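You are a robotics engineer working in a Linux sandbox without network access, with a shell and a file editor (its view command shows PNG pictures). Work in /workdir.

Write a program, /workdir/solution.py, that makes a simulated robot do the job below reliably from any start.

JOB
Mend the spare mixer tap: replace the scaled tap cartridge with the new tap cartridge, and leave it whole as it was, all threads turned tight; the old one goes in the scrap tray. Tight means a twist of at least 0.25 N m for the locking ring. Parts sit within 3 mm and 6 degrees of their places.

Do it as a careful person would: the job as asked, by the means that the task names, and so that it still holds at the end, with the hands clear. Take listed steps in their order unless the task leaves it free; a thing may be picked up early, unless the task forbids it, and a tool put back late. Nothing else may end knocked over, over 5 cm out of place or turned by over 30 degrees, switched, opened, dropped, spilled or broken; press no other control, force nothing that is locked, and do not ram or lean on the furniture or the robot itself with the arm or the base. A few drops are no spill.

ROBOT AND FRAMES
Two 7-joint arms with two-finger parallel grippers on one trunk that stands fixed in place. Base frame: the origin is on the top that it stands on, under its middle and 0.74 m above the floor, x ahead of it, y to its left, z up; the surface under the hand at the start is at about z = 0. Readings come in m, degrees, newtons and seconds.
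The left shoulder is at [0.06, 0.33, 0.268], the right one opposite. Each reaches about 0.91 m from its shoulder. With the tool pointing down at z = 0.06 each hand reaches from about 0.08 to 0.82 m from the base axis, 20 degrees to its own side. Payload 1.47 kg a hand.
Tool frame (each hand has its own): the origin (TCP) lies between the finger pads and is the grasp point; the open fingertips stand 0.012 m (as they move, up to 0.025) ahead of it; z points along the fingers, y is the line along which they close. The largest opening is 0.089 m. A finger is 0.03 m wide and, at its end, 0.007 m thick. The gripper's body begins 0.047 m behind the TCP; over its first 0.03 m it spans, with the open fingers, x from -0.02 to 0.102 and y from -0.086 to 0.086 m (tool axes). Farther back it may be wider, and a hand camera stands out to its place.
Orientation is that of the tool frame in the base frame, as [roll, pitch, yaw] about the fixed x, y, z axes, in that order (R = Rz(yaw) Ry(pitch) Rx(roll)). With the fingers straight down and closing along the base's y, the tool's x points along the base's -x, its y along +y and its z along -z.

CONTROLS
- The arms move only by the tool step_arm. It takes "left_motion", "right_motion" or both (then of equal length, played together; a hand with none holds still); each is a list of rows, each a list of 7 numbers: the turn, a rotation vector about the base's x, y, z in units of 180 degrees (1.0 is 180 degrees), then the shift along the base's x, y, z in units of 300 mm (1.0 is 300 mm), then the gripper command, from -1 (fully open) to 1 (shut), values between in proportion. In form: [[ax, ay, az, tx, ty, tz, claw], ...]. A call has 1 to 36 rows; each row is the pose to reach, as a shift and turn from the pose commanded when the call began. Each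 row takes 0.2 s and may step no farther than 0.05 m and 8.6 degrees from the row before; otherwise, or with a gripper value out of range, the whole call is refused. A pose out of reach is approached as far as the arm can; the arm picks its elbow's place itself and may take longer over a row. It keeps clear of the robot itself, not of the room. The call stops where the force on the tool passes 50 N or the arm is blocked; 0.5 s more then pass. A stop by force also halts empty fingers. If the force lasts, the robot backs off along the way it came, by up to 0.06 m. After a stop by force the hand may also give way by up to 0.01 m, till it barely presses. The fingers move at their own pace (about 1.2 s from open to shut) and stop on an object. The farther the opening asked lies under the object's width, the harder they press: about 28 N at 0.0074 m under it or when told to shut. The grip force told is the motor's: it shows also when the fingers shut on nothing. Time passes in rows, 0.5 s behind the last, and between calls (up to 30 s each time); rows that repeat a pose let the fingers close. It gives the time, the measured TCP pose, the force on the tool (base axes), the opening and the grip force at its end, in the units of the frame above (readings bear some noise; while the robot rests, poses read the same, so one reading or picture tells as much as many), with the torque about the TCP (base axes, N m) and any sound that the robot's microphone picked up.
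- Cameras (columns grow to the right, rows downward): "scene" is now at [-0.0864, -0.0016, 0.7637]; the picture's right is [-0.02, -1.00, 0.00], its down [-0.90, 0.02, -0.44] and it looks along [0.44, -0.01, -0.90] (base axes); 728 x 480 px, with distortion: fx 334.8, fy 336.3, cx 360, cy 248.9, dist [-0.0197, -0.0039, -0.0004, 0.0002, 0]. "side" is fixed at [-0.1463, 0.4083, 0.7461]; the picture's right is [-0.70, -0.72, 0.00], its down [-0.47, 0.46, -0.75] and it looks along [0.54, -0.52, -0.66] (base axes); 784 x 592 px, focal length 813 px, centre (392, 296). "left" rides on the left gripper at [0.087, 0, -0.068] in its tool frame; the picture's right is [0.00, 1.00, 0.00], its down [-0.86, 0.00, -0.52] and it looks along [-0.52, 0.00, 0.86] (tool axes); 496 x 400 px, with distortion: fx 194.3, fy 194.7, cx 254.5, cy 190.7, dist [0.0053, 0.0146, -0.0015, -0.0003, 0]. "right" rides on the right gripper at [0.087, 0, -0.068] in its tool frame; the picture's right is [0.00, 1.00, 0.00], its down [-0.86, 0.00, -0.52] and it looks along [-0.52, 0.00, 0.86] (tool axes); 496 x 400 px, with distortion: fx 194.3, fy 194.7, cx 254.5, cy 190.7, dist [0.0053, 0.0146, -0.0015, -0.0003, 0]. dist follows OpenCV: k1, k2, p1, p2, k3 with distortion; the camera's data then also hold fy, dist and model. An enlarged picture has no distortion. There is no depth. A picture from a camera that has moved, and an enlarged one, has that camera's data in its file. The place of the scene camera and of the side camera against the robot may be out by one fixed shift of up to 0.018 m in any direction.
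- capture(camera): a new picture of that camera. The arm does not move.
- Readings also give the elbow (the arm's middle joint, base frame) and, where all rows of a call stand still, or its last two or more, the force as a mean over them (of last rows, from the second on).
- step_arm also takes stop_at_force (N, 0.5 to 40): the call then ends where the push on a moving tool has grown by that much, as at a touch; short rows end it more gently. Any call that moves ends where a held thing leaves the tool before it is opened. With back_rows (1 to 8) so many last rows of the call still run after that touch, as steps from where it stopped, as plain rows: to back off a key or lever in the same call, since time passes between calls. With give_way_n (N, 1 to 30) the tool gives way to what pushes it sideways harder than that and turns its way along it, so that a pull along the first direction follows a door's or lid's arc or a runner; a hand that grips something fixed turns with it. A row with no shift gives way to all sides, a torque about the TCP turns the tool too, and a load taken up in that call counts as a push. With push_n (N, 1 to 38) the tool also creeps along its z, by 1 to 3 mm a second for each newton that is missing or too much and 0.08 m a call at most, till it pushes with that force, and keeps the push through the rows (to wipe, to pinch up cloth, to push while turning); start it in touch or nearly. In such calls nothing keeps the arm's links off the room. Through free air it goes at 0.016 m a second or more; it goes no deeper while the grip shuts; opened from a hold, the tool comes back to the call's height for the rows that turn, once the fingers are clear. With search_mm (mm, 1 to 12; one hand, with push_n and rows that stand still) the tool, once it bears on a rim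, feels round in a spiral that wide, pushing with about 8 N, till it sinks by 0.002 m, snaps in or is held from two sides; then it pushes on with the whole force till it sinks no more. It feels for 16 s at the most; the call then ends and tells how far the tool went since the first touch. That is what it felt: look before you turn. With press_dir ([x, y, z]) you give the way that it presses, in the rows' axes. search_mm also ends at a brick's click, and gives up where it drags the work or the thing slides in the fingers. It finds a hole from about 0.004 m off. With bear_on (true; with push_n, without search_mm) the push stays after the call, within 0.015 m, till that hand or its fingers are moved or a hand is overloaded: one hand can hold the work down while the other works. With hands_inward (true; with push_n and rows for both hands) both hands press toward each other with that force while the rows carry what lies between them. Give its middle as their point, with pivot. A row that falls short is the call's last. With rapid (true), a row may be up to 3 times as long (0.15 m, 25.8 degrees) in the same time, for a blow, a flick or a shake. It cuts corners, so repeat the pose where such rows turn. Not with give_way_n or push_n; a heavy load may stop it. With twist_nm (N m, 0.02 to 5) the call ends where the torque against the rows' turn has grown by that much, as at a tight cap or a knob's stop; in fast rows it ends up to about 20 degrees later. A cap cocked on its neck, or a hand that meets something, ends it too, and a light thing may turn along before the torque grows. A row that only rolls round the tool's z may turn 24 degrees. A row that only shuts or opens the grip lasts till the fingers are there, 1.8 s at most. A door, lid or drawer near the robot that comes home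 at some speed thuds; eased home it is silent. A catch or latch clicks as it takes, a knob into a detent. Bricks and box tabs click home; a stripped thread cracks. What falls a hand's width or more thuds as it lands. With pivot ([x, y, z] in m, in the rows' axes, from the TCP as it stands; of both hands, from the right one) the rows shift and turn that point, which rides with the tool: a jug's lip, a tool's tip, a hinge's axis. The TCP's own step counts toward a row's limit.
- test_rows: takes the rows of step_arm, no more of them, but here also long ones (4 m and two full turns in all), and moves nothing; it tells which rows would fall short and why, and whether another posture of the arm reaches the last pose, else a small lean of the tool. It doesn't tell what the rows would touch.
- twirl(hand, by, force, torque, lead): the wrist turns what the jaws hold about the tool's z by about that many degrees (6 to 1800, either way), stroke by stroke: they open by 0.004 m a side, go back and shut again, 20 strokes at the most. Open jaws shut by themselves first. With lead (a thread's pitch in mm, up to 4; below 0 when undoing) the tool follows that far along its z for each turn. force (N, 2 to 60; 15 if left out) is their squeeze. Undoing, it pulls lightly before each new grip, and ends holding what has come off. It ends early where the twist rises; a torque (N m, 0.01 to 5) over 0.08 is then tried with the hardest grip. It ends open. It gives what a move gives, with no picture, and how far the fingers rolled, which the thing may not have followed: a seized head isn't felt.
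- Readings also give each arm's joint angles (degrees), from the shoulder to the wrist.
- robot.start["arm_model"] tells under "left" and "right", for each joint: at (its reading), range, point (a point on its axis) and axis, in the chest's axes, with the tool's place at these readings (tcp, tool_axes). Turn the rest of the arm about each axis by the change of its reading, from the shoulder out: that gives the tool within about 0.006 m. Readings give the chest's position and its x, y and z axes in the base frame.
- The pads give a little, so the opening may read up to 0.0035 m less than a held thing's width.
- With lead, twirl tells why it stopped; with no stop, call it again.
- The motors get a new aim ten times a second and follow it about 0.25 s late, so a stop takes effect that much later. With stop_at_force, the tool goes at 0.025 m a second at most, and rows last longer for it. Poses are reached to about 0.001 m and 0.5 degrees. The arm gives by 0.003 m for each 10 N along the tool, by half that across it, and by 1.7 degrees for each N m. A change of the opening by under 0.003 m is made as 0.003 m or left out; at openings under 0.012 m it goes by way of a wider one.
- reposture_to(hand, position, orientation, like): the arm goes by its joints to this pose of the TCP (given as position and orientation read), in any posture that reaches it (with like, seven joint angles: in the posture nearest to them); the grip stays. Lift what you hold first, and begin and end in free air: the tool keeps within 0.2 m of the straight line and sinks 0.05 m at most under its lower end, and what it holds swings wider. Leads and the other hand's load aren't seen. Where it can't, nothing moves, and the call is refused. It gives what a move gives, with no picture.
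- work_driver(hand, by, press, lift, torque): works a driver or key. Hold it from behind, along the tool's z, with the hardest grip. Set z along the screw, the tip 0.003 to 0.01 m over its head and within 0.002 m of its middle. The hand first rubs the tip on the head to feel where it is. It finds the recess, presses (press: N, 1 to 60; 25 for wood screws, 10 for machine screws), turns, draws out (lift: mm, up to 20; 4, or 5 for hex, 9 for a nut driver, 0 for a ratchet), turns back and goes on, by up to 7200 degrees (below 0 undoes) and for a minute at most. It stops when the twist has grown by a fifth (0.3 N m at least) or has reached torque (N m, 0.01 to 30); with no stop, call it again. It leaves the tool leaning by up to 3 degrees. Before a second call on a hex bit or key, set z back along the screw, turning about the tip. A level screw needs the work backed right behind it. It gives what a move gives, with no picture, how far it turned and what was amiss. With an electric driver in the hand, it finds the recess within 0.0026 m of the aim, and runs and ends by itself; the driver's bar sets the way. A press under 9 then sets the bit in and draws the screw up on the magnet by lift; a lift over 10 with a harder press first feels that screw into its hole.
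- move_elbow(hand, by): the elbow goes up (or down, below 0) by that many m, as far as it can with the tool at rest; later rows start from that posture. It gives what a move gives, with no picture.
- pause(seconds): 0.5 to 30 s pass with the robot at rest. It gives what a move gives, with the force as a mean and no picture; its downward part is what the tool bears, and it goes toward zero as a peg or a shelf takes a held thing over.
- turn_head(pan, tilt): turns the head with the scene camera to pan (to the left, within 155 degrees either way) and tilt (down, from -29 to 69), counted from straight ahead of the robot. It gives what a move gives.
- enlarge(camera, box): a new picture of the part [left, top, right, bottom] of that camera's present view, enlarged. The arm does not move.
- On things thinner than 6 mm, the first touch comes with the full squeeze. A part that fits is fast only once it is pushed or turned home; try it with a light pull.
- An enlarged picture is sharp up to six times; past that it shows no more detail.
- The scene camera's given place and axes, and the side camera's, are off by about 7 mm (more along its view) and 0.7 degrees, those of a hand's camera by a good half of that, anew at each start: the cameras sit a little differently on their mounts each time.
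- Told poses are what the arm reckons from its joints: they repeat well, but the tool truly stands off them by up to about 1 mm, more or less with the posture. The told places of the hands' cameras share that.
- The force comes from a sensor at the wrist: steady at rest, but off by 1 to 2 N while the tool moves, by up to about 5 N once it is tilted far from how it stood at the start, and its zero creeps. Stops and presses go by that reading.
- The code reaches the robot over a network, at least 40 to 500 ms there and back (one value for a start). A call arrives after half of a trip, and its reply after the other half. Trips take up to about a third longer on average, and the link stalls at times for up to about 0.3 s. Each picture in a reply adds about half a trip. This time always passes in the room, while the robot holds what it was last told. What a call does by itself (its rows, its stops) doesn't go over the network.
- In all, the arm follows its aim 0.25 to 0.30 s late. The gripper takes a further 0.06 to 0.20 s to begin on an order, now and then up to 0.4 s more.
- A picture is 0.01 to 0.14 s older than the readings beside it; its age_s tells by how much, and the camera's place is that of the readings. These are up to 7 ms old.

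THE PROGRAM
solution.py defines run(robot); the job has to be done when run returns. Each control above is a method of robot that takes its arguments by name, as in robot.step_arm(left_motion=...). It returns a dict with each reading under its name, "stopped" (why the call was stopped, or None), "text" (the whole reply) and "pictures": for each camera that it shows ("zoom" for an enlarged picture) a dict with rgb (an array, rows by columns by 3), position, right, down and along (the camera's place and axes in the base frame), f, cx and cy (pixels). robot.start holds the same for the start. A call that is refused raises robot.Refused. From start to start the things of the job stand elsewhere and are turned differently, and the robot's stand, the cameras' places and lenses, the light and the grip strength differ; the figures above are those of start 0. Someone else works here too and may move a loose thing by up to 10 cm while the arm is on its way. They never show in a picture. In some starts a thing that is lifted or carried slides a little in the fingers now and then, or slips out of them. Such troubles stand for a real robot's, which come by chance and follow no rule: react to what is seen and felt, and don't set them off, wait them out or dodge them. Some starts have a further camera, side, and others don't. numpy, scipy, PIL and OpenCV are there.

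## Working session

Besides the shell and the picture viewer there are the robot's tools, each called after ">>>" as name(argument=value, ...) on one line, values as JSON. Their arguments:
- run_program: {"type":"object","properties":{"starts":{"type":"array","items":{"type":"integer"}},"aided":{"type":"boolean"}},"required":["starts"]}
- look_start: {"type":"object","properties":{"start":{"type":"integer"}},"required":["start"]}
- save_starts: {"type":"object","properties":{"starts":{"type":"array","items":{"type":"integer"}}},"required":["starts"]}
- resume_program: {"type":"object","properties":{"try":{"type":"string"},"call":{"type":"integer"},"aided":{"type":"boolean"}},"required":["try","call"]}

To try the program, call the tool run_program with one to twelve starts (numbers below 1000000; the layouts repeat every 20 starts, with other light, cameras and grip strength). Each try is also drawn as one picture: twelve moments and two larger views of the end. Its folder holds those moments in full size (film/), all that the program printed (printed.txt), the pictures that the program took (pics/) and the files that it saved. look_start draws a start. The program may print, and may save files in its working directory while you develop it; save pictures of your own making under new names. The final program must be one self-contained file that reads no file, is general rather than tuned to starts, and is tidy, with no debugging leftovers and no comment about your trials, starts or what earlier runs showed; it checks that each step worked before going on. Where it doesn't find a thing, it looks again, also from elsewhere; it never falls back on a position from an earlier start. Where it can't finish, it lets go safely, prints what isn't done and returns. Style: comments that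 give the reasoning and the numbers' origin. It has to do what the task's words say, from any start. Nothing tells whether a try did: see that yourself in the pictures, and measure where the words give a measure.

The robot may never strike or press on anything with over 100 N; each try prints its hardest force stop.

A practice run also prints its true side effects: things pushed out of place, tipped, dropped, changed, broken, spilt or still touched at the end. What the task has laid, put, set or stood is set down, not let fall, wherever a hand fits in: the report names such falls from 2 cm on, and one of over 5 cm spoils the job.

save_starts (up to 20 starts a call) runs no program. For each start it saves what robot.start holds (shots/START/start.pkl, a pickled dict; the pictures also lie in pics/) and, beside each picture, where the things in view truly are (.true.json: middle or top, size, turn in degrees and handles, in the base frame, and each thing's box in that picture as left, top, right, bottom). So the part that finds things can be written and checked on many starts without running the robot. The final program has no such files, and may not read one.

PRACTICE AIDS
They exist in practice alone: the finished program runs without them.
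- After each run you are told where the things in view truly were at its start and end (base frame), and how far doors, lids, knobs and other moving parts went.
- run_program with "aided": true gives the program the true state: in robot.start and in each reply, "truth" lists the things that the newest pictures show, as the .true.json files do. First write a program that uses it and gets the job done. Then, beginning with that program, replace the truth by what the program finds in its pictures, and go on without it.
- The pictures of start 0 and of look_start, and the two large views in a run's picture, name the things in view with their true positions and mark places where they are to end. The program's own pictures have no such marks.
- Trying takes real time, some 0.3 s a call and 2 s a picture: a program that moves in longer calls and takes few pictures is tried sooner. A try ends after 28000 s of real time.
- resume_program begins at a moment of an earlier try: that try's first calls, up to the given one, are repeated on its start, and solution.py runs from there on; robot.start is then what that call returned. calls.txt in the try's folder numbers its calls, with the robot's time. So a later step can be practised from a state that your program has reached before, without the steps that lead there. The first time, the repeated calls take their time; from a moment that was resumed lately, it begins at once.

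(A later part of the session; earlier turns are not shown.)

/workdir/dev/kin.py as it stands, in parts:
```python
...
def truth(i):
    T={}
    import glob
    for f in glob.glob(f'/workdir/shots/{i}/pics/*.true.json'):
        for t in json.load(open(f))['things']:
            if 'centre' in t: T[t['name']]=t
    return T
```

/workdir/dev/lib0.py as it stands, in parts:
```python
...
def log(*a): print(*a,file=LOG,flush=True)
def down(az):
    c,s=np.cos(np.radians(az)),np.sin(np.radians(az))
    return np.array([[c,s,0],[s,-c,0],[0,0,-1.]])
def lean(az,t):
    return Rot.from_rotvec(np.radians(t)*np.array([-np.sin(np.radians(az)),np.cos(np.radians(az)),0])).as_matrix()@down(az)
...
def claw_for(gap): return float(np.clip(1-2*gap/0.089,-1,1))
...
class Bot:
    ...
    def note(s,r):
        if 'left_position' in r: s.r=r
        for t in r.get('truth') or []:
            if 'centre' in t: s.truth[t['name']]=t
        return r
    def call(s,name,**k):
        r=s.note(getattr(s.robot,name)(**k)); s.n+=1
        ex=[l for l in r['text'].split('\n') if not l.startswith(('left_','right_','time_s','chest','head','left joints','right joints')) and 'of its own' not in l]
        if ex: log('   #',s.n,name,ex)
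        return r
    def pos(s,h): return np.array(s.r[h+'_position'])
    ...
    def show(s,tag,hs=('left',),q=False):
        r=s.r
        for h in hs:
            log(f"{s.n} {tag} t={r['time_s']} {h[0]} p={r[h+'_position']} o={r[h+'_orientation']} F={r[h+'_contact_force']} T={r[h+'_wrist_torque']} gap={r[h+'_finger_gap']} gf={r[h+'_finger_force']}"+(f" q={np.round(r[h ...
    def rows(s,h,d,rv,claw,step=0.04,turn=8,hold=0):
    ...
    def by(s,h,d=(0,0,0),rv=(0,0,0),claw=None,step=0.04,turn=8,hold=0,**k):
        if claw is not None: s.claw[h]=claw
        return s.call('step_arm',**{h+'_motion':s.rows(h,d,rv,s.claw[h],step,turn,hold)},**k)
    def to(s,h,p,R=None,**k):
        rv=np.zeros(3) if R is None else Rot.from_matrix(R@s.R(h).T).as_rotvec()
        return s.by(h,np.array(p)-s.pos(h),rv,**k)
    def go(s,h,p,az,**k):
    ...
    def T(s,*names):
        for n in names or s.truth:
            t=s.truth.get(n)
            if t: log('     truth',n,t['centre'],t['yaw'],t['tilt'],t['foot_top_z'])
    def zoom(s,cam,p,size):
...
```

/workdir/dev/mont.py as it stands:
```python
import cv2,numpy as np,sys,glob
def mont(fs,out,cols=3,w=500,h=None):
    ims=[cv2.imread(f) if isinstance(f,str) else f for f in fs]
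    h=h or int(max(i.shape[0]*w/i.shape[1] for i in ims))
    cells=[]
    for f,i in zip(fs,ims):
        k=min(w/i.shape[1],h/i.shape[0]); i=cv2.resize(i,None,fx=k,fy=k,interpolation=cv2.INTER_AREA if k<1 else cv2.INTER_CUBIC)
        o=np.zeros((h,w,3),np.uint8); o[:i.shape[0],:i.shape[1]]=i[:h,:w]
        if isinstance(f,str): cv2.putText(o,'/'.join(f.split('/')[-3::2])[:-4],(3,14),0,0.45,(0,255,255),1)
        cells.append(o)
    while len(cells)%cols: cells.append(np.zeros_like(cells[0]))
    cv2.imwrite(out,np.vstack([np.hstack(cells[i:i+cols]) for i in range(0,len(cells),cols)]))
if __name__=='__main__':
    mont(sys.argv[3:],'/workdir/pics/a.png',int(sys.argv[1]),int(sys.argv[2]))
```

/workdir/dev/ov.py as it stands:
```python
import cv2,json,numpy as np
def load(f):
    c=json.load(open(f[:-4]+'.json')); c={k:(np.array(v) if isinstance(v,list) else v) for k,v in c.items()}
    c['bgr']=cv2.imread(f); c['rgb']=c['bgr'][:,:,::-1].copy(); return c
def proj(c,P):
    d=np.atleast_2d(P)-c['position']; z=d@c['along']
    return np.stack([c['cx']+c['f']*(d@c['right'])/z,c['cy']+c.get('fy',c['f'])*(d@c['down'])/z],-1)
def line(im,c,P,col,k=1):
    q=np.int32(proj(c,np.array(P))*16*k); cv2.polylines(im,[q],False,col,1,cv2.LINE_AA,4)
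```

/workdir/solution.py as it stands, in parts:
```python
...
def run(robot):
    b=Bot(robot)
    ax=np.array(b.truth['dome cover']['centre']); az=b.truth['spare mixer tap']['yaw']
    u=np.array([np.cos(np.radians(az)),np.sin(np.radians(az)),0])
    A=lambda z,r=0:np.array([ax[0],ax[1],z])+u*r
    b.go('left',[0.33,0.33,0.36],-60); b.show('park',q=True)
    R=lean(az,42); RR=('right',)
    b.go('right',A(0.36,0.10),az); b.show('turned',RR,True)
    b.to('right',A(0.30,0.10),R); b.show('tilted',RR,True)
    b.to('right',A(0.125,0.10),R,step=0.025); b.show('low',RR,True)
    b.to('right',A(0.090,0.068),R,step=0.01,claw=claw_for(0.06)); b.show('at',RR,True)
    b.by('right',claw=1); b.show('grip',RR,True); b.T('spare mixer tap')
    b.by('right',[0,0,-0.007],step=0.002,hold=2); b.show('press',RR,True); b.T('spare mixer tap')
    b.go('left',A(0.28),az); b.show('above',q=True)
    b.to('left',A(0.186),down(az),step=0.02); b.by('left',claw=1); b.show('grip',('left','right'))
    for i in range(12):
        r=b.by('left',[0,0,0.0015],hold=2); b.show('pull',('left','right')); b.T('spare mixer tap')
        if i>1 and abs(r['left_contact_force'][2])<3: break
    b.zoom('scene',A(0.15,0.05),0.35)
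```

>>> run_program(starts=[0,7,11], aided=true)

```text
start 0: the program ran to its end; ended at 35 s after 18 calls; force stops 0; side effects: tap handle is still touched; old tap is still touched; picture: runs/006_start0/film.png
truly, at the start (base frame, m): spare mixer tap middle [0.246, 0.057, 0.074], turned -90.0 degrees; new tap cartridge middle [0.339, 0.224, 0.042], turned -92.0 degrees; dome cover middle [0.246, 0.087, 0.148], turned -90.0 degrees; tap handle middle [0.246, 0.053, 0.182], turned -90.0 degrees; scrap tray top [0.278, -0.184, 0.004], turned -87.0 degrees; leaflet middle [0.548, 0.03, 0.133], turned -81.0 degrees; parts tray middle [0.286, 0.28, 0.006], turned -92.0 degrees; scrap tray middle [0.278, -0.184, 0.006], turned -87.0 degrees
truly, at the end (base frame, m): spare mixer tap middle [0.247, 0.058, 0.074], turned -89.0 degrees; new tap cartridge middle [0.339, 0.224, 0.042], turned -92.0 degrees; dome cover middle [0.246, 0.088, 0.148], turned -89.0 degrees; tap handle middle [0.247, 0.054, 0.191], turned -89.0 degrees; scrap tray top [0.278, -0.184, 0.004], turned -87.0 degrees; scrap tray middle [0.278, -0.184, 0.006], turned -87.0 degrees; parts tray middle [0.286, 0.28, 0.006], turned -92.0 degrees; leaflet middle [0.548, 0.03, 0.133], turned -81.0 degrees

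start 7: the program ran to its end; ended at 38 s after 19 calls; force stops 1, the hardest at 58 N; side effects: tap handle is still touched; old tap is still touched; picture: runs/006_start7/film.png
truly, at the start (base frame, m): spare mixer tap middle [0.298, -0.06, 0.074], turned -96.0 degrees; new tap cartridge middle [0.383, 0.115, 0.042], turned -91.0 degrees; dome cover middle [0.301, -0.03, 0.148], turned -96.0 degrees; tap handle middle [0.298, -0.064, 0.182], turned -96.0 degrees; scrap tray top [0.344, -0.321, 0.004], turned -109.0 degrees; scrap tray middle [0.344, -0.321, 0.006], turned -109.0 degrees; parts tray middle [0.329, 0.171, 0.006], turned -91.0 degrees; leaflet middle [0.598, 0.001, 0.133], turned -86.0 degrees
truly, at the end (base frame, m): spare mixer tap middle [0.298, -0.06, 0.074], turned -96.0 degrees; new tap cartridge middle [0.383, 0.115, 0.042], turned -91.0 degrees; dome cover middle [0.301, -0.03, 0.148], turned -96.0 degrees; tap handle middle [0.298, -0.064, 0.188], turned -96.0 degrees; scrap tray top [0.344, -0.321, 0.004], turned -109.0 degrees; scrap tray middle [0.344, -0.321, 0.006], turned -109.0 degrees; parts tray middle [0.329, 0.171, 0.006], turned -91.0 degrees; leaflet middle [0.598, 0.001, 0.133], turned -86.0 degrees

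start 11: the program ran to its end; ended at 28 s after 14 calls; force stops 1, the hardest at 50 N; side effects: tap handle is still touched; old tap is still touched; picture: runs/006_start11/film.png
truly, at the start (base frame, m): spare mixer tap middle [0.168, 0.056, 0.074], turned -107.0 degrees; new tap cartridge middle [0.333, 0.225, 0.042], turned -93.0 degrees; dome cover middle [0.177, 0.085, 0.148], turned -107.0 degrees; tap handle middle [0.167, 0.053, 0.182], turned -107.0 degrees; scrap tray top [0.28, -0.212, 0.004], turned -99.0 degrees; leaflet middle [0.549, -0.033, 0.133], turned -82.0 degrees; scrap tray middle [0.28, -0.212, 0.006], turned -99.0 degrees; parts tray middle [0.281, 0.283, 0.006], turned -93.0 degrees
truly, at the end (base frame, m): spare mixer tap middle [0.168, 0.056, 0.074], turned -107.0 degrees; new tap cartridge middle [0.333, 0.225, 0.042], turned -93.0 degrees; dome cover middle [0.177, 0.085, 0.148], turned -107.0 degrees; tap handle middle [0.167, 0.052, 0.185], turned -107.0 degrees; scrap tray top [0.28, -0.212, 0.004], turned -99.0 degrees; scrap tray middle [0.28, -0.212, 0.006], turned -99.0 degrees; parts tray middle [0.281, 0.283, 0.006], turned -93.0 degrees; leaflet middle [0.549, -0.033, 0.133], turned -82.0 degrees
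```

```bash
cd /workdir; for s in 0 7 11; do echo == $s; cut -c1-230 runs/006_start$s/log.txt | grep -v truth; done; python3 dev/mont.py 3 600 runs/006_start*/pics/*zoom.png
```

```text
== 0
1 park t=3.8 l p=[0.3299, 0.3299, 0.3599] o=[-180.0, -0.2, -60.0] F=[0.0, 0.3, 0.0] T=[-0.04, 0.0, 0.0] gap=0.0888 gf=0.0 q=[24, -42, -15, 129, -10, 92, -47]
3 turned t=11.9 r p=[0.2457, -0.013, 0.3605] o=[-179.7, -0.1, -90.2] F=[0.4, 0.0, 0.2] T=[0.01, 0.04, 0.0] gap=0.0888 gf=0.2 q=[-9, -38, 47, 115, 27, 93, 123]
4 tilted t=13.8 r p=[0.2461, -0.0132, 0.3003] o=[-179.7, 42.0, -89.3] F=[0.6, -0.1, 0.1] T=[-0.01, 0.06, 0.06] gap=0.0888 gf=0.0 q=[8, -53, 27, 153, 65, 67, 96]
5 low t=16.0 r p=[0.2457, -0.0129, 0.1245] o=[179.8, 42.3, -90.2] F=[0.5, -0.1, -0.1] T=[0.02, 0.05, 0.05] gap=0.0888 gf=0.1 q=[7, -30, 46, 164, 97, 43, 64]
6 at t=17.7 r p=[0.2466, 0.0177, 0.0901] o=[179.7, 42.2, -90.3] F=[0.4, -3.4, -0.6] T=[0.34, 0.03, 0.07] gap=0.06 gf=0.1 q=[0, -14, 59, 158, 109, 32, 52]
7 grip t=19.5 r p=[0.2438, 0.0178, 0.0895] o=[179.4, 42.1, -90.0] F=[-5.6, -4.9, 1.3] T=[0.28, 0.27, 0.34] gap=0.0228 gf=28.3 q=[0, -14, 59, 158, 108, 32, 52]
8 press t=21.4 r p=[0.244, 0.0178, 0.0893] o=[179.5, 42.6, -89.6] F=[-12.7, -13.9, 24.2] T=[0.5, 0.27, 0.39] gap=0.0228 gf=28.3 q=[0, -14, 58, 158, 109, 33, 50]
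9 above t=23.6 l p=[0.246, 0.0873, 0.2795] o=[-179.9, 0.3, -89.9] F=[0.1, -0.1, 0.0] T=[0.02, 0.02, -0.01] gap=0.0888 gf=0.1 q=[42, -34, 8, 139, 4, 75, -42]
11 grip t=27.6 l p=[0.2457, 0.0868, 0.187] o=[179.9, -0.1, -89.8] F=[0.3, 0.0, 0.0] T=[0.0, 0.03, 0.0] gap=0.0432 gf=27.5
11 grip t=27.6 r p=[0.244, 0.0179, 0.0892] o=[179.5, 42.6, -89.6] F=[-12.4, -13.4, 23.9] T=[0.48, 0.27, 0.39] gap=0.0228 gf=28.5
12 pull t=28.9 l p=[0.2458, 0.0869, 0.187] o=[179.9, -0.1, -89.8] F=[0.9, -0.8, -2.8] T=[0.01, 0.03, 0.0] gap=0.0432 gf=26.9
12 pull t=28.9 r p=[0.244, 0.0179, 0.0892] o=[179.5, 42.6, -89.6] F=[-12.2, -13.0, 23.4] T=[0.47, 0.27, 0.43] gap=0.0228 gf=28.0
13 pull t=30.1 l p=[0.2457, 0.0869, 0.187] o=[179.9, -0.1, -89.8] F=[2.5, -2.6, -7.7] T=[-0.02, 0.02, 0.0] gap=0.0432 gf=27.8
13 pull t=30.1 r p=[0.244, 0.0179, 0.0892] o=[179.5, 42.6, -89.6] F=[-12.5, -13.4, 24.2] T=[0.46, 0.26, 0.41] gap=0.0228 gf=27.7
14 pull t=31.4 l p=[0.2458, 0.0869, 0.187] o=[179.9, 0.0, -89.8] F=[3.1, -3.7, -9.8] T=[0.0, -0.01, 0.0] gap=0.0432 gf=26.9
14 pull t=31.4 r p=[0.244, 0.0179, 0.0892] o=[179.6, 42.6, -89.6] F=[-12.2, -13.2, 23.7] T=[0.46, 0.26, 0.43] gap=0.0228 gf=27.6
15 pull t=32.6 l p=[0.2459, 0.0871, 0.187] o=[179.9, 0.1, -89.7] F=[5.1, -5.1, -14.2] T=[0.0, -0.03, 0.06] gap=0.0432 gf=27.2
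15 pull t=32.6 r p=[0.2443, 0.0183, 0.0891] o=[179.7, 42.6, -89.4] F=[-11.3, -11.7, 22.7] T=[0.41, 0.24, 0.47] gap=0.0228 gf=27.6
16 pull t=33.8 l p=[0.2462, 0.0878, 0.1868] o=[179.9, 0.1, -89.5] F=[5.3, -3.7, -15.3] T=[0.0, -0.08, 0.15] gap=0.0432 gf=26.9
16 pull t=33.8 r p=[0.2446, 0.0192, 0.0888] o=[179.6, 42.5, -89.3] F=[-9.3, -9.8, 20.9] T=[0.4, 0.28, 0.56] gap=0.0228 gf=28.5
   # 17 step_arm ['heard: pop']
17 pull t=35.1 l p=[0.2462, 0.0873, 0.1956] o=[179.9, 0.0, -89.8] F=[0.2, 2.3, -0.4] T=[0.0, 0.0, 0.0] gap=0.0432 gf=27.1
17 pull t=35.1 r p=[0.2446, 0.0192, 0.0887] o=[179.6, 42.6, -89.3] F=[-9.4, -9.5, 20.4] T=[0.42, 0.24, 0.46] gap=0.0228 gf=27.9
== 7
1 park t=3.8 l p=[0.33, 0.3297, 0.3604] o=[180.0, 0.1, -59.7] F=[0.0, -0.2, -0.1] T=[0.04, -0.01, 0.0] gap=0.0888 gf=0.1 q=[6, -40, -4, 129, -2, 91, -56]
3 turned t=12.4 r p=[0.2899, -0.1296, 0.3605] o=[-180.0, -0.1, -96.2] F=[-0.3, -0.4, 0.3] T=[0.05, -0.06, -0.02] gap=0.0888 gf=0.2 q=[-8, -42, 31, 124, 20, 93, 114]
4 tilted t=14.4 r p=[0.2905, -0.1293, 0.3004] o=[-179.4, 42.2, -95.3] F=[-0.2, -0.2, 0.2] T=[-0.03, -0.03, -0.01] gap=0.0888 gf=0.1 q=[1, -55, 9, 157, 51, 74, 90]
5 low t=16.7 r p=[0.2906, -0.1302, 0.1237] o=[179.9, 42.1, -95.8] F=[-0.2, -0.1, 0.0] T=[-0.03, -0.02, -0.02] gap=0.0888 gf=0.0 q=[8, -34, 16, 172, 75, 47, 60]
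6 at t=18.4 r p=[0.2955, -0.1006, 0.0977] o=[-179.1, 43.9, -96.0] F=[-4.6, -14.1, 16.7] T=[1.03, -0.34, -0.04] gap=0.06 gf=0.1 q=[12, -22, 21, 169, 92, 40, 48]
7 grip t=20.1 r p=[0.2941, -0.1011, 0.0976] o=[180.0, 43.8, -96.2] F=[-8.3, -14.7, 20.8] T=[0.49, 0.31, 0.09] gap=0.0228 gf=27.6 q=[11, -22, 20, 169, 91, 40, 49]
   # 8 step_arm ['stops so far: 1, the hardest at 58 N', 'stopped in row 6 (right hand): the force on the tool passed its limit at 58 N (the readings are from after the stop); the commanded pose is now the measured one']
8 press t=22.1 r p=[0.2942, -0.1011, 0.0974] o=[-179.8, 44.1, -95.6] F=[0.0, -1.0, 1.0] T=[0.01, 0.15, 0.16] gap=0.0228 gf=27.4 q=[11, -22, 20, 169, 91, 41, 48]
   # 9 step_arm ['stops so far: 1, the hardest at 58 N']
9 above t=25.1 l p=[0.3006, -0.0303, 0.2802] o=[179.9, -0.1, -96.1] F=[0.0, -0.1, 0.2] T=[0.02, 0.0, 0.0] gap=0.0888 gf=0.2 q=[26, -10, 28, 118, 5, 71, -44]
   # 10 step_arm ['stops so far: 1, the hardest at 58 N']
   # 11 step_arm ['stops so far: 1, the hardest at 58 N']
11 grip t=28.7 l p=[0.3016, -0.0296, 0.1859] o=[-179.9, 0.2, -96.0] F=[-0.3, 0.2, 0.4] T=[0.02, -0.03, 0.0] gap=0.0432 gf=27.4
11 grip t=28.7 r p=[0.2942, -0.1011, 0.0974] o=[-179.7, 44.1, -95.4] F=[0.1, 1.3, -1.8] T=[0.01, -0.16, -0.16] gap=0.0228 gf=27.6
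   # 12 step_arm ['stops so far: 1, the hardest at 58 N']
12 pull t=30.0 l p=[0.3016, -0.0296, 0.1859] o=[-179.9, 0.2, -96.0] F=[0.6, -0.9, -2.4] T=[0.0, -0.04, -0.03] gap=0.0432 gf=26.7
12 pull t=30.0 r p=[0.2942, -0.1011, 0.0974] o=[-179.6, 44.1, -95.4] F=[-2.3, -0.9, 1.0] T=[-0.01, -0.34, -0.04] gap=0.0228 gf=27.7
   # 13 step_arm ['stops so far: 1, the hardest at 58 N']
13 pull t=31.4 l p=[0.3016, -0.0296, 0.1859] o=[-179.9, 0.2, -96.0] F=[1.5, -2.5, -7.2] T=[0.0, -0.07, 0.0] gap=0.0432 gf=27.0
13 pull t=31.4 r p=[0.2942, -0.1011, 0.0974] o=[-179.6, 44.1, -95.4] F=[-2.5, -2.0, 2.4] T=[0.05, 0.09, 0.23] gap=0.0228 gf=27.9
   # 14 step_arm ['stops so far: 1, the hardest at 58 N']
14 pull t=32.7 l p=[0.3016, -0.0296, 0.1859] o=[-179.9, 0.2, -96.0] F=[2.3, -3.0, -9.2] T=[-0.07, -0.03, 0.04] gap=0.0432 gf=26.8
14 pull t=32.7 r p=[0.2942, -0.101, 0.0975] o=[-179.7, 44.1, -95.4] F=[-0.9, -0.4, -0.9] T=[0.37, -0.39, 0.0] gap=0.0228 gf=27.4
   # 15 step_arm ['stops so far: 1, the hardest at 58 N']
15 pull t=34.0 l p=[0.3015, -0.0295, 0.186] o=[-179.9, 0.3, -96.0] F=[3.4, -4.8, -13.3] T=[-0.01, -0.1, 0.06] gap=0.0432 gf=26.8
15 pull t=34.0 r p=[0.2942, -0.1009, 0.0975] o=[-179.6, 44.1, -95.3] F=[-0.7, 0.4, -0.1] T=[0.01, -0.1, 0.01] gap=0.0228 gf=27.9
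   # 16 step_arm ['stops so far: 1, the hardest at 58 N']
16 pull t=35.3 l p=[0.3013, -0.0291, 0.186] o=[-179.9, 0.4, -95.9] F=[3.3, -5.0, -14.7] T=[-0.02, -0.15, 0.1] gap=0.0432 gf=27.2
16 pull t=35.3 r p=[0.2941, -0.1006, 0.0975] o=[-179.6, 44.1, -95.2] F=[-0.5, 3.0, -1.3] T=[0.0, -0.21, -0.08] gap=0.0228 gf=28.1
   # 17 step_arm ['stops so far: 1, the hardest at 58 N']
17 pull t=36.6 l p=[0.3005, -0.0289, 0.1862] o=[-180.0, 0.5, -95.8] F=[4.2, -4.8, -18.0] T=[0.01, -0.19, 0.08] gap=0.0432 gf=26.9
17 pull t=36.6 r p=[0.2941, -0.1002, 0.0976] o=[-179.4, 44.1, -95.0] F=[-2.2, 2.5, 0.5] T=[0.03, -0.18, 0.03] gap=0.0228 gf=28.2
   # 18 step_arm ['heard: pop', 'stops so far: 1, the hardest at 58 N']
18 pull t=38.0 l p=[0.301, -0.0309, 0.1961] o=[-179.9, 0.2, -96.0] F=[-0.6, -2.5, -2.2] T=[0.02, 0.02, 0.02] gap=0.0432 gf=27.4
18 pull t=38.0 r p=[0.2942, -0.1006, 0.0973] o=[-179.7, 44.8, -95.4] F=[-2.2, 1.0, -1.4] T=[0.45, -0.1, 0.01] gap=0.0228 gf=28.5
== 11
1 park t=3.6 l p=[0.3302, 0.3297, 0.3597] o=[179.9, -0.1, -60.0] F=[-0.2, -0.3, -0.2] T=[0.04, -0.02, -0.01] gap=0.0887 gf=0.2 q=[26, -42, -16, 129, -10, 92, -47]
2 turned t=6.3 r p=[0.1479, -0.011, 0.3595] o=[-179.8, 0.0, -106.9] F=[0.3, 0.0, 0.0] T=[0.0, 0.05, -0.01] gap=0.0887 gf=0.1 q=[83, -28, -6, 122, -3, 86, -175]
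3 tilted t=8.2 r p=[0.1483, -0.0108, 0.3009] o=[179.8, 42.0, -107.1] F=[-0.4, 0.0, 0.4] T=[-0.05, -0.02, -0.03] gap=0.0887 gf=0.1 q=[90, -66, -15, 167, -29, 38, -158]
4 low t=11.0 r p=[0.1474, -0.0103, 0.1246] o=[179.8, 42.1, -107.4] F=[-0.1, 0.3, -0.1] T=[-0.03, -0.01, -0.03] gap=0.0887 gf=0.1 q=[101, -35, -48, 170, -123, 12, -83]
   # 5 step_arm ['stops so far: 1, the hardest at 50 N', 'stopped in row 5 (right hand): the force on the tool passed its limit at 50 N (the readings are from after the stop); the commanded pose is now the measured one']
5 at t=12.7 r p=[0.1557, 0.0139, 0.0971] o=[-179.7, 42.4, -106.5] F=[0.2, 0.7, 0.2] T=[-0.09, 0.02, -0.01] gap=0.06 gf=0.0 q=[124, -29, -66, 164, -139, 18, -67]
   # 6 step_arm ['stops so far: 1, the hardest at 50 N']
6 grip t=14.4 r p=[0.1555, 0.0135, 0.0968] o=[-179.7, 42.3, -106.6] F=[0.3, 0.4, 0.8] T=[-0.09, -0.06, -0.3] gap=0.0227 gf=27.5 q=[124, -29, -66, 164, -138, 18, -67]
   # 7 step_arm ['stops so far: 1, the hardest at 50 N']
7 press t=16.3 r p=[0.1556, 0.0133, 0.0965] o=[-179.8, 43.2, -106.6] F=[-1.9, -10.4, 23.1] T=[0.15, -0.11, -0.1] gap=0.0227 gf=27.5 q=[124, -30, -67, 164, -140, 18, -65]
   # 8 step_arm ['stops so far: 1, the hardest at 50 N']
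8 above t=19.4 l p=[0.1776, 0.0848, 0.281] o=[-180.0, 0.0, -107.1] F=[-0.1, -0.4, 0.0] T=[0.05, -0.01, -0.01] gap=0.0887 gf=0.0 q=[50, -42, 11, 143, 7, 79, -51]
   # 9 step_arm ['stops so far: 1, the hardest at 50 N']
   # 10 step_arm ['stops so far: 1, the hardest at 50 N']
10 grip t=24.2 l p=[0.1772, 0.0858, 0.1853] o=[179.9, 0.0, -107.1] F=[0.2, 3.1, 1.3] T=[0.03, -0.04, -0.02] gap=0.0432 gf=26.9
10 grip t=24.2 r p=[0.1556, 0.0134, 0.0965] o=[-179.7, 43.2, -106.5] F=[-1.8, -10.1, 22.4] T=[0.19, -0.12, -0.02] gap=0.0227 gf=27.8
   # 11 step_arm ['stops so far: 1, the hardest at 50 N']
11 pull t=25.5 l p=[0.1772, 0.0858, 0.1853] o=[179.9, 0.1, -107.1] F=[0.8, 2.0, -0.8] T=[0.01, -0.05, -0.01] gap=0.0432 gf=27.4
11 pull t=25.5 r p=[0.1556, 0.0134, 0.0964] o=[-179.7, 43.2, -106.5] F=[-2.1, -9.8, 22.5] T=[0.15, -0.11, -0.14] gap=0.0227 gf=27.7
   # 12 step_arm ['stops so far: 1, the hardest at 50 N']
12 pull t=26.7 l p=[0.1772, 0.0858, 0.1853] o=[179.9, 0.1, -107.1] F=[2.0, 1.0, -6.4] T=[0.0, -0.08, -0.01] gap=0.0432 gf=27.5
12 pull t=26.7 r p=[0.1556, 0.0134, 0.0964] o=[-179.7, 43.2, -106.5] F=[-1.8, -9.7, 22.4] T=[0.16, -0.01, -0.1] gap=0.0227 gf=28.2
   # 13 step_arm ['heard: pop', 'stops so far: 1, the hardest at 50 N']
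13 pull t=28.0 l p=[0.1769, 0.0854, 0.1888] o=[179.9, 0.1, -107.1] F=[0.1, 3.2, -1.6] T=[0.07, 0.0, -0.01] gap=0.0432 gf=26.8
13 pull t=28.0 r p=[0.1556, 0.0134, 0.0964] o=[-179.7, 43.2, -106.5] F=[-2.0, -10.0, 22.1] T=[0.21, -0.12, -0.04] gap=0.0227 gf=28.4
```

View /workdir/pics/a.png

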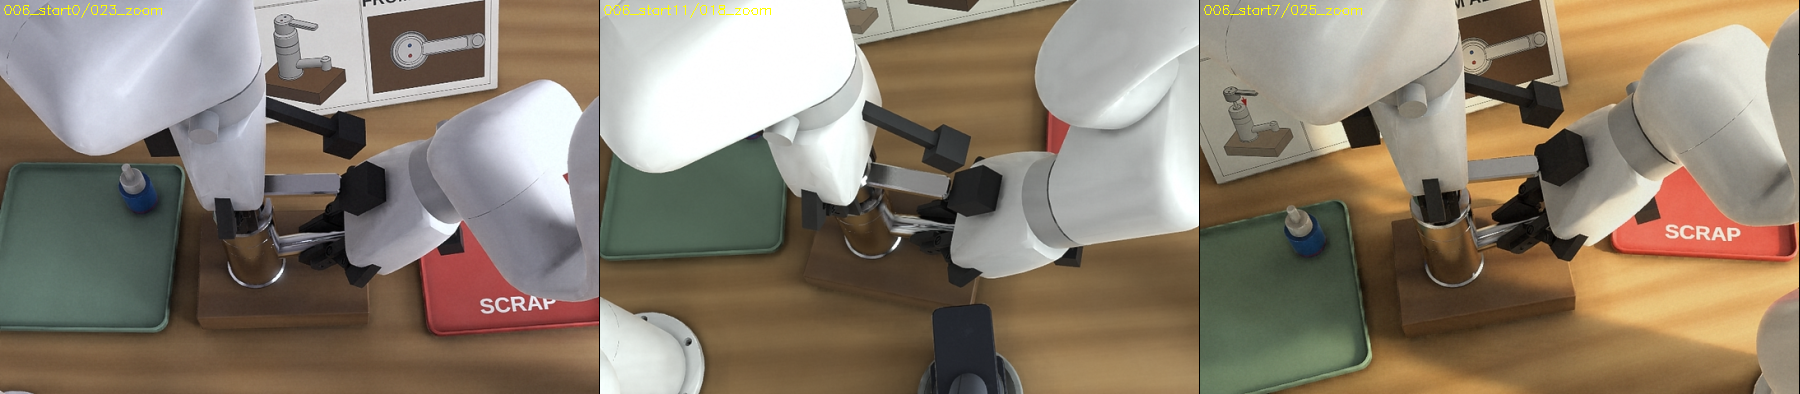

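```bash
cd /workdir; cat dev/lib0.py > solution.py; cat >> solution.py <<'EOF'
def run(robot):
    b=Bot(robot)
    b.go('left',[0.33,0.45,0.36],-60)
    # tool x across the scene camera's view, tool z square to it
    c=b.cams['scene']; p=np.array([0.33,-0.0,0.36]); v=p-c['position']; v/=np.linalg.norm(v)
    b.go('right',p,90)
    x=np.array([0,1.,0]); y=v-x*(v@x); y/=np.linalg.norm(y); z=np.cross(x,y)
    if z[2]>0: y=-y; z=-z
    R=np.c_[x,y,z]; b.to('right',p,R); b.show('a',('right',),True)
    b.zoom('scene',p-z*0.07,0.3)
    b.by('right',claw=claw_for(0.022)); b.zoom('scene',p-z*0.07,0.3)
    b.by('right',rv=z*np.pi/2,turn=20); b.show('b',('right',),True)
    b.zoom('scene',p-z*0.07,0.3)
    b.by('right',claw=-1); b.zoom('scene',p-z*0.07,0.3)
EOF
```

```text
(no output)
```

>>> run_program(starts=[0])

```text
start 0: the program ran to its end; ended at 15 s after 10 calls; force stops 0; side effects: none; picture: runs/007_start0/film.png
truly, at the start (base frame, m): spare mixer tap middle [0.246, 0.057, 0.074], turned -90.0 degrees; new tap cartridge middle [0.339, 0.224, 0.042], turned -92.0 degrees; dome cover middle [0.246, 0.087, 0.148], turned -90.0 degrees; tap handle middle [0.246, 0.053, 0.182], turned -90.0 degrees; scrap tray top [0.278, -0.184, 0.004], turned -87.0 degrees; leaflet middle [0.548, 0.03, 0.133], turned -81.0 degrees; parts tray middle [0.286, 0.28, 0.006], turned -92.0 degrees; scrap tray middle [0.278, -0.184, 0.006], turned -87.0 degrees
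truly, at the end (base frame, m): spare mixer tap middle [0.246, 0.057, 0.074], turned -90.0 degrees; new tap cartridge middle [0.339, 0.224, 0.042], turned -92.0 degrees; dome cover middle [0.246, 0.087, 0.148], turned -90.0 degrees; tap handle middle [0.246, 0.053, 0.182], turned -90.0 degrees; scrap tray top [0.278, -0.184, 0.004], turned -87.0 degrees; leaflet middle [0.548, 0.03, 0.133], turned -81.0 degrees; parts tray middle [0.286, 0.28, 0.006], turned -92.0 degrees; scrap tray middle [0.278, -0.184, 0.006], turned -87.0 degrees
```

```bash
cd /workdir; cat runs/007_start0/log.txt; python3 - <<'EOF'
import sys,re; sys.path.insert(0,'dev')
from ov import *
import glob
from scipy.spatial.transform import Rotation as Rot
fs=sorted(glob.glob('runs/007_start0/pics/*zoom.png'))
L=[l for l in open('runs/007_start0/log.txt') if ' p=' in l]
P=[(np.array(eval(re.search(r'p=(\[.*?\])',l)[1])),Rot.from_euler('xyz',eval(re.search(r' o=(\[.*?\])',l)[1]),degrees=True).as_matrix()) for l in L]
out=[]
for i,f in enumerate(fs):
    p,R=P[i//2]; u=R[:,i//2]; Z=R[:,2]
    c=load(f); k=1.3; im=cv2.resize(c['bgr'],None,fx=k,fy=k,interpolation=cv2.INTER_CUBIC)
    for r in np.arange(-0.12,0.121,0.04):
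        line(im,c,[p+u*r+Z*0.04,p+u*r-Z*0.2],(0,255,0),k); q=proj(c,p+u*r+Z*0.04)[0]*k; cv2.putText(im,f'{r*1000:.0f}',(int(q[0]),int(q[1])),0,0.45,(0,255,255))
    for z in np.arange(-0.2,0.041,0.04):
        line(im,c,[p-u*0.12+Z*z,p+u*0.12+Z*z],(0,255,0),k); q=proj(c,p+u*0.12+Z*z)[0]*k; cv2.putText(im,f'{z*1000:.0f}',(int(q[0]),int(q[1])),0,0.45,(255,0,0))
    out.append(im)
cv2.imwrite('pics/a.png',np.vstack([np.hstack(out[:2]),np.hstack(out[2:])]))
EOF
```

```text
3 a t=8.7 r p=[0.3303, -0.0003, 0.3609] o=[-135.7, -0.3, 89.8] F=[0.2, 0.3, 0.1] T=[-0.02, 0.02, 0.03] gap=0.0888 gf=0.0 q=[10, 20, 32, 78, 21, 117, -42]
7 b t=12.5 r p=[0.3299, 0.0008, 0.3605] o=[-179.7, 44.2, 0.1] F=[0.2, -0.1, 0.1] T=[0.01, 0.01, -0.01] gap=0.0216 gf=0.1 q=[19, 19, 20, 78, 24, 118, 45]
```

View /workdir/pics/a.png

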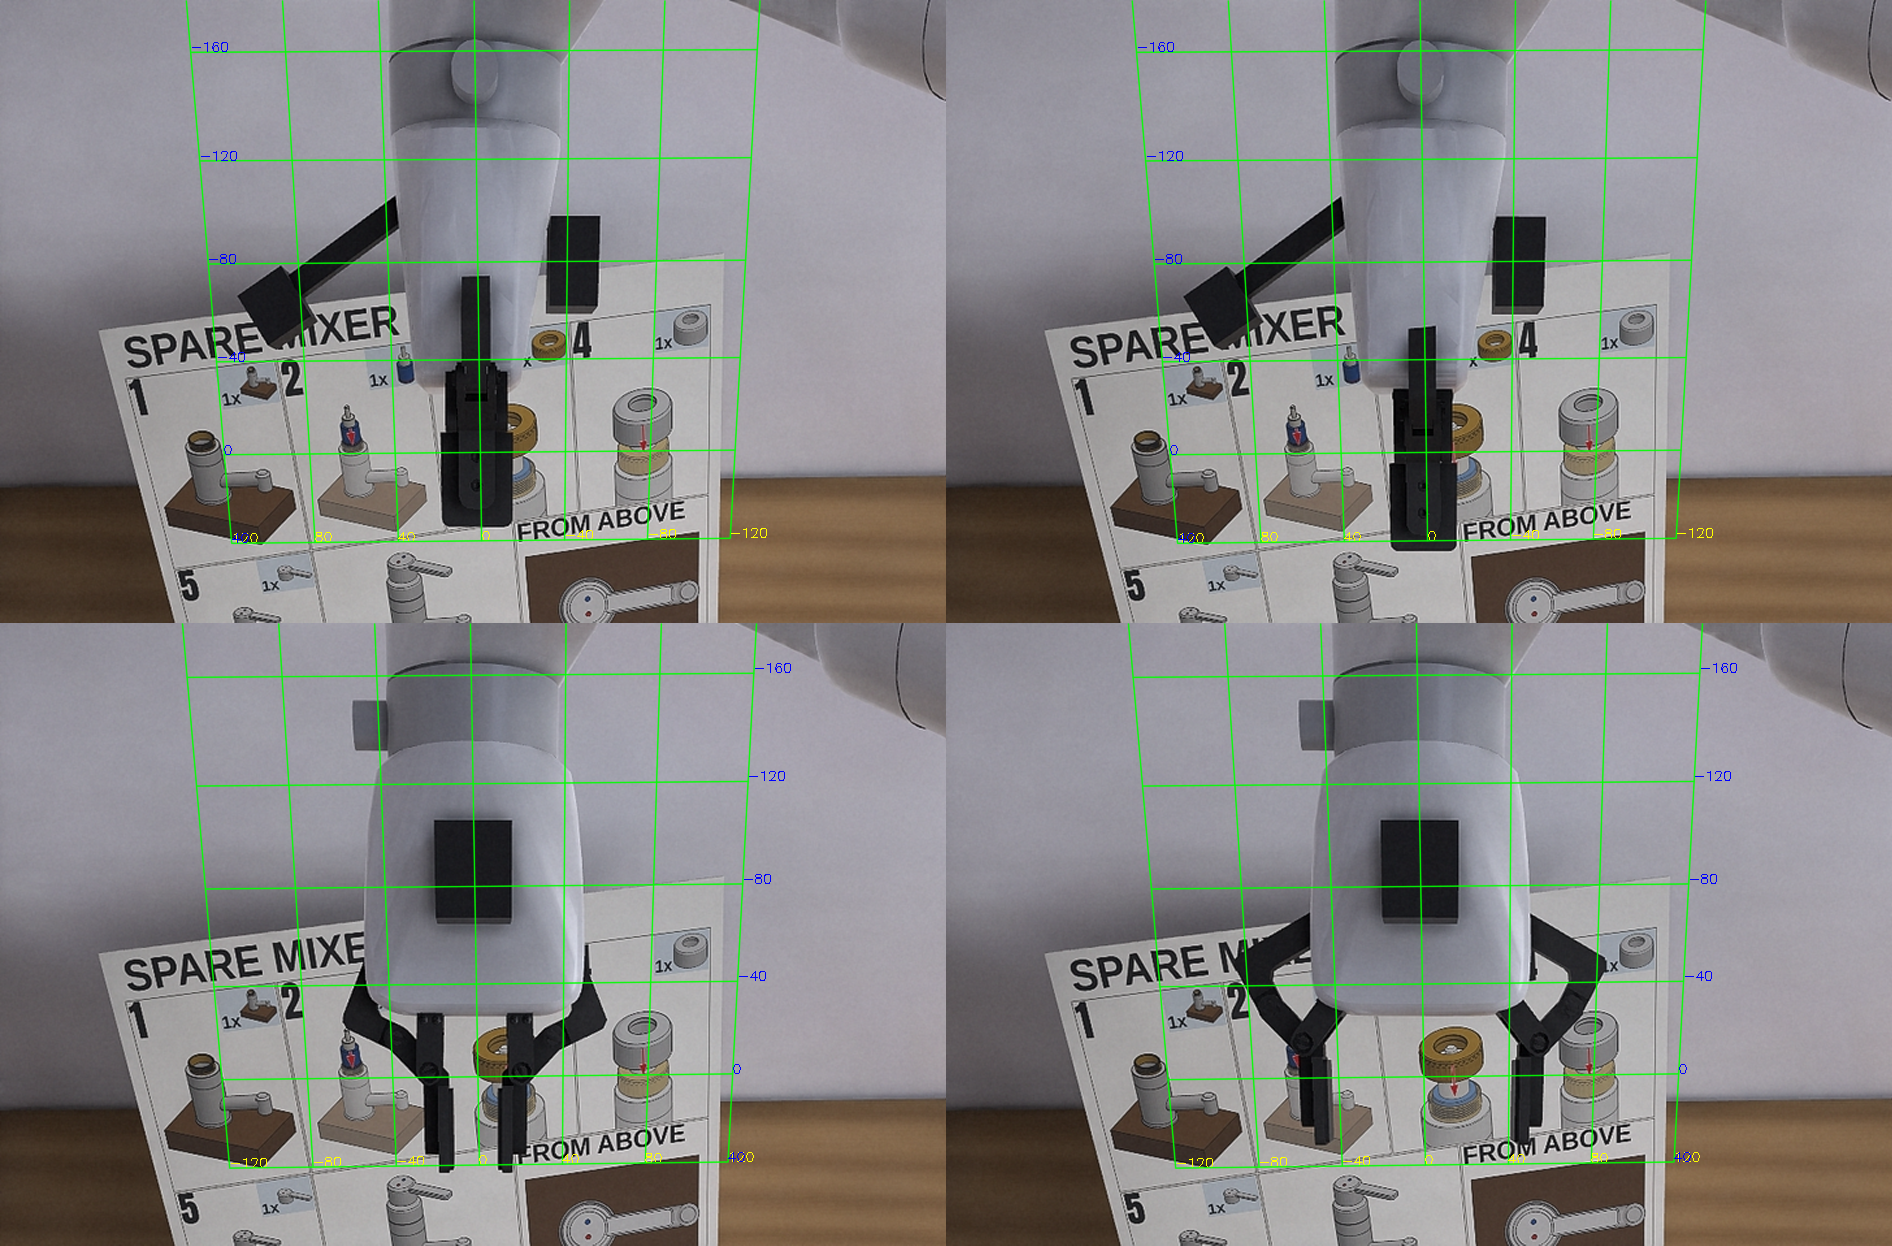

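```bash
cd /workdir; sed -i "s/and 'of its own' not in l\]/and 'of its own' not in l and 'stops so far' not in l]/" dev/lib0.py
cat >> dev/lib0.py <<'EOF'
    def F(s,h): return np.array(s.r[h+'_contact_force'])
    def axis(s,n): return np.array(s.truth[n]['centre'])
def hold_pose(ax,az,tilt=46,side=20):
    u=np.array([np.cos(np.radians(az)),np.sin(np.radians(az)),0]); sp=u*np.cos(0.21)+np.array([0,0,np.sin(0.21)])
    R=Rot.from_rotvec(-sp*np.radians(side)).as_matrix()@lean(az,tilt)
    g=np.array([ax[0],ax[1],0.087])+u*0.066
    return g-R[:,2]*0.008,R
def hold(b,ax,az):
    RR=('right',); p,R=hold_pose(ax,az); pre=p-R[:,2]*0.07
    b.go('right',[pre[0],pre[1],0.36],az+40); b.show('turned',RR,True)
    b.to('right',[pre[0],pre[1],0.30],R); b.show('tilted',RR,True)
    b.to('right',pre,R,step=0.025,claw=claw_for(0.055)); b.show('low',RR,True)
    b.to('right',p,R,step=0.005,stop_at_force=6); b.show('at',RR,True)
    b.by('right',claw=1); b.show('grip',RR,True); b.T('spare mixer tap')
    for want in (8,16,24,24,24):
        e=b.F('right')-[0,0,want]
        b.by('right',e*[0.00012,0.00012,0.00022],hold=2); b.show('press',RR)
    b.T('spare mixer tap')
def pull(b,name):
    z0=b.pos('left')[2]
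    for i in range(14):
        r=b.by('left',[0,0,0.0015],hold=2); log('  pull',r['left_position'],r['left_contact_force'],r['right_contact_force'],b.truth['spare mixer tap']['tilt'])
        if r['left_position'][2]-z0>0.002 and abs(r['left_contact_force'][2])<3: break
    b.T('spare mixer tap',name)
def put(b,xy,z,az,gap,name):
    p=b.pos('left'); b.to('left',[p[0],p[1],0.25],step=0.01)
    b.go('left',[*xy,0.25],az); b.to('left',[*xy,z+0.012],down(az),step=0.03)
    b.by('left',[0,0,-0.02],stop_at_force=3,step=0.002); b.show('down',q=True)
    b.by('left',claw=claw_for(gap+0.015)); b.by('left',[0,0,0.06],step=0.02); b.T(name)
EOF
cat dev/lib0.py > solution.py; cat >> solution.py <<'EOF'
def run(robot):
    b=Bot(robot)
    ax=b.axis('dome cover'); az=b.truth['spare mixer tap']['yaw']
    A=lambda z:np.array([*b.axis('spare mixer tap')[:2]-0.03*np.array([np.cos(np.radians(b.truth['spare mixer tap']['yaw'])),np.sin(np.radians(b.truth['spare mixer tap']['yaw']))]),z])
    b.go('left',[0.33,0.33,0.36],-60)
    hold(b,ax,az)
    b.go('left',A(0.28),az); b.to('left',A(0.192),down(az),step=0.02); b.by('left',claw=1); b.show('grip')
    pull(b,'tap handle'); put(b,(0.40,0.46),0.030,-60,0.043,'tap handle')
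    b.by('left',[0,0,0.15]); b.go('left',A(0.25),az+110,claw=claw_for(0.075)); b.to('left',A(0.160),down(az+110),step=0.02); b.by('left',claw=1); b.show('grip',q=True)
    pull(b,'dome cover'); put(b,(0.42,0.33),0.030,0,0.055,'dome cover')
    b.by('left',[0,0,0.15]); b.go('left',A(0.25),az+110,claw=claw_for(0.07)); b.to('left',A(0.1615),down(az+110),step=0.02); b.show('ring',q=True); b.T('locking ring')
    b.call('twirl',hand='left',by=-360,force=30,lead=-1.5,torque=1.0); b.show('tw',('left','right'),q=True); b.T('locking ring','spare mixer tap')
EOF
```

```text
(no output)
```

>>> run_program(starts=[2], aided=true)

```text
start 2: the program ran to its end; ended at 132 s after 43 calls; force stops 0; side effects: old tap is still touched; picture: runs/008_start2/film.png
truly, at the start (base frame, m): spare mixer tap middle [0.26, 0.052, 0.074], turned -109.0 degrees; new tap cartridge middle [0.424, 0.22, 0.042], turned -89.0 degrees; dome cover middle [0.269, 0.08, 0.148], turned -109.0 degrees; tap handle middle [0.259, 0.048, 0.182], turned -109.0 degrees; scrap tray top [0.334, -0.206, 0.004], turned -100.0 degrees; leaflet middle [0.61, 0.047, 0.133], turned -86.0 degrees; scrap tray middle [0.334, -0.206, 0.006], turned -100.0 degrees; parts tray middle [0.368, 0.274, 0.006], turned -89.0 degrees
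truly, at the end (base frame, m): spare mixer tap middle [0.26, 0.052, 0.074], turned -109.0 degrees; new tap cartridge middle [0.424, 0.221, 0.042], turned -89.0 degrees; locking ring middle [0.269, 0.08, 0.147], turned -109.0 degrees; dome cover middle [0.42, 0.331, 0.018], turned -110.0 degrees; tap handle middle [0.417, 0.433, 0.016], turned -59.0 degrees; scaled tap cartridge middle [0.269, 0.08, 0.15], turned -109.0 degrees; scrap tray top [0.334, -0.206, 0.004], turned -100.0 degrees; scrap tray middle [0.334, -0.206, 0.006], turned -100.0 degrees; parts tray middle [0.368, 0.274, 0.006], turned -89.0 degrees; leaflet middle [0.61, 0.047, 0.133], turned -86.0 degrees
```

```bash
cd /workdir; cut -c1-330 runs/008_start2/log.txt
```

```text
3 turned t=12.0 r p=[0.2421, -0.0402, 0.3602] o=[-180.0, -0.2, -68.9] F=[-0.1, -0.1, -0.2] T=[0.01, -0.02, 0.0] gap=0.0888 gf=0.0 q=[4, -36, 38, 119, 21, 91, 105]
4 tilted t=14.5 r p=[0.2429, -0.0404, 0.3001] o=[153.4, 42.0, -131.9] F=[0.2, 1.2, 0.6] T=[-0.19, 0.01, 0.01] gap=0.0888 gf=0.0 q=[8, -63, 24, 161, 70, 68, 123]
5 low t=17.2 r p=[0.2424, -0.041, 0.1384] o=[153.3, 42.0, -131.9] F=[0.3, 0.9, 0.2] T=[-0.11, 0.02, 0.04] gap=0.0548 gf=0.0 q=[37, -32, 15, 172, 100, 32, 86]
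6 at t=21.0 r p=[0.2461, 0.0119, 0.0922] o=[153.3, 42.0, -131.9] F=[0.0, 1.4, 0.6] T=[-0.2, -0.01, -0.01] gap=0.0548 gf=0.0 q=[34, -9, 23, 160, 124, 28, 62]
7 grip t=22.6 r p=[0.2478, 0.0113, 0.0917] o=[153.4, 41.9, -132.2] F=[2.4, 0.3, 0.5] T=[-0.23, 0.02, -0.07] gap=0.0228 gf=28.3 q=[34, -9, 23, 160, 125, 28, 62]
     truth spare mixer tap [0.26, 0.052, 0.074] -109.0 0 [0.0, 0.148]
8 press t=24.0 r p=[0.2478, 0.0113, 0.0917] o=[153.4, 42.0, -132.3] F=[2.2, -0.8, 2.7] T=[-0.24, -0.12, -0.25] gap=0.0228 gf=27.5
9 press t=25.4 r p=[0.2477, 0.0113, 0.0916] o=[153.3, 42.3, -132.4] F=[-1.3, -5.2, 12.4] T=[-0.22, 0.17, -0.2] gap=0.0228 gf=27.9
10 press t=26.9 r p=[0.2477, 0.0113, 0.0915] o=[153.3, 42.5, -132.5] F=[-2.9, -4.7, 16.3] T=[-0.14, 0.04, -0.38] gap=0.0228 gf=27.6
11 press t=28.2 r p=[0.2477, 0.0113, 0.0913] o=[153.1, 42.7, -132.7] F=[-3.8, -4.7, 20.3] T=[-0.3, 0.03, -0.3] gap=0.0228 gf=28.0
12 press t=29.6 r p=[0.2477, 0.0113, 0.0912] o=[152.9, 42.7, -132.9] F=[-3.1, -3.7, 18.6] T=[-0.06, -0.12, -0.36] gap=0.0228 gf=27.6
     truth spare mixer tap [0.26, 0.052, 0.074] -109.0 0 [0.0, 0.148]
15 grip t=37.9 l p=[0.2689, 0.079, 0.1918] o=[-179.8, 0.3, -109.2] F=[-0.5, 1.1, 2.7] T=[0.0, 0.06, 0.0] gap=0.0436 gf=27.6
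  pull [0.2689, 0.079, 0.1918] [0.8, -0.7, -2.8] [-3.3, -3.9, 18.7] 0
  pull [0.2689, 0.079, 0.1918] [1.0, -0.9, -6.1] [-3.8, -4.2, 18.8] 0
  pull [0.2689, 0.079, 0.1918] [2.2, -2.8, -10.9] [-4.0, -4.6, 20.2] 0
  pull [0.2689, 0.079, 0.1918] [3.1, -3.7, -13.1] [-4.3, -4.4, 19.4] 0
   # 20 step_arm ['heard: pop']
  pull [0.2691, 0.0791, 0.1991] [-0.1, -0.2, -1.5] [-2.7, -2.8, 17.2] 0
     truth spare mixer tap [0.26, 0.052, 0.074] -109.0 0 [0.0, 0.148]
     truth tap handle [0.259, 0.048, 0.189] -109.0 0 [0.173, 0.204]
   # 24 step_arm ["stopped in row 10 (left hand): the force on the tool changed by as much as was asked; the commanded pose now lies on the row's line, as far along as the tool got"]
24 down t=55.6 l p=[0.4003, 0.4606, 0.0259] o=[179.9, 0.1, -59.9] F=[-0.6, -0.2, 0.5] T=[0.04, 0.02, 0.01] gap=0.0436 gf=27.7 q=[25, 8, -44, 151, 13, 25, -90]
     truth tap handle [0.417, 0.433, 0.016] -59.0 0 [0.0, 0.031]
30 grip t=69.2 l p=[0.2695, 0.0804, 0.1599] o=[-179.9, 0.2, 0.9] F=[0.4, 3.2, 1.1] T=[0.21, 0.0, 0.0] gap=0.0548 gf=27.0 q=[24, -25, 25, 151, 13, 53, 40]
  pull [0.2695, 0.0804, 0.1599] [2.5, 1.4, -3.7] [-0.7, 1.8, 1.0] 0
  pull [0.2695, 0.0804, 0.1599] [3.6, 0.3, -6.4] [-0.6, 1.8, 0.9] 0
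   # 33 step_arm ['heard: pop']
  pull [0.2697, 0.0796, 0.1646] [0.3, 0.9, -0.2] [-0.5, 1.2, 1.3] 0
     truth spare mixer tap [0.26, 0.052, 0.074] -109.0 0 [0.0, 0.148]
     truth dome cover [0.269, 0.079, 0.153] -109.0 0 [0.139, 0.167]
   # 37 step_arm ["stopped in row 8 (left hand): the force on the tool changed by as much as was asked; the commanded pose now lies on the row's line, as far along as the tool got"]
37 down t=84.5 l p=[0.4199, 0.331, 0.0296] o=[-179.9, 0.2, -0.2] F=[0.0, 0.0, 0.6] T=[-0.01, 0.06, 0.01] gap=0.0548 gf=26.9 q=[10, 4, -9, 152, 1, 25, -1]
     truth dome cover [0.42, 0.331, 0.018] -110.0 0 [0.004, 0.032]
42 ring t=94.0 l p=[0.2697, 0.0806, 0.1611] o=[-180.0, 0.0, 1.0] F=[0.0, 0.0, 0.0] T=[0.01, 0.0, 0.0] gap=0.07 gf=0.1 q=[24, -26, 26, 151, 14, 53, 40]
   # 43 twirl ['fingers rolled: -360.0', 'strokes: 4']
43 tw t=132.3 l p=[0.269, 0.0807, 0.162] o=[-179.6, 0.2, 1.0] F=[0.0, 0.2, -0.2] T=[-0.04, 0.0, 0.0] gap=0.0712 gf=0.0 q=[24, -26, 26, 151, 13, 54, 40]
43 tw t=132.3 r p=[0.2473, 0.0114, 0.0899] o=[152.9, 42.7, -133.0] F=[-0.9, 1.2, 0.7] T=[-0.18, -0.06, -0.2] gap=0.0228 gf=28.3 q=[34, -9, 23, 160, 127, 29, 59]
     truth spare mixer tap [0.26, 0.052, 0.074] -109.0 0 [0.0, 0.148]
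```

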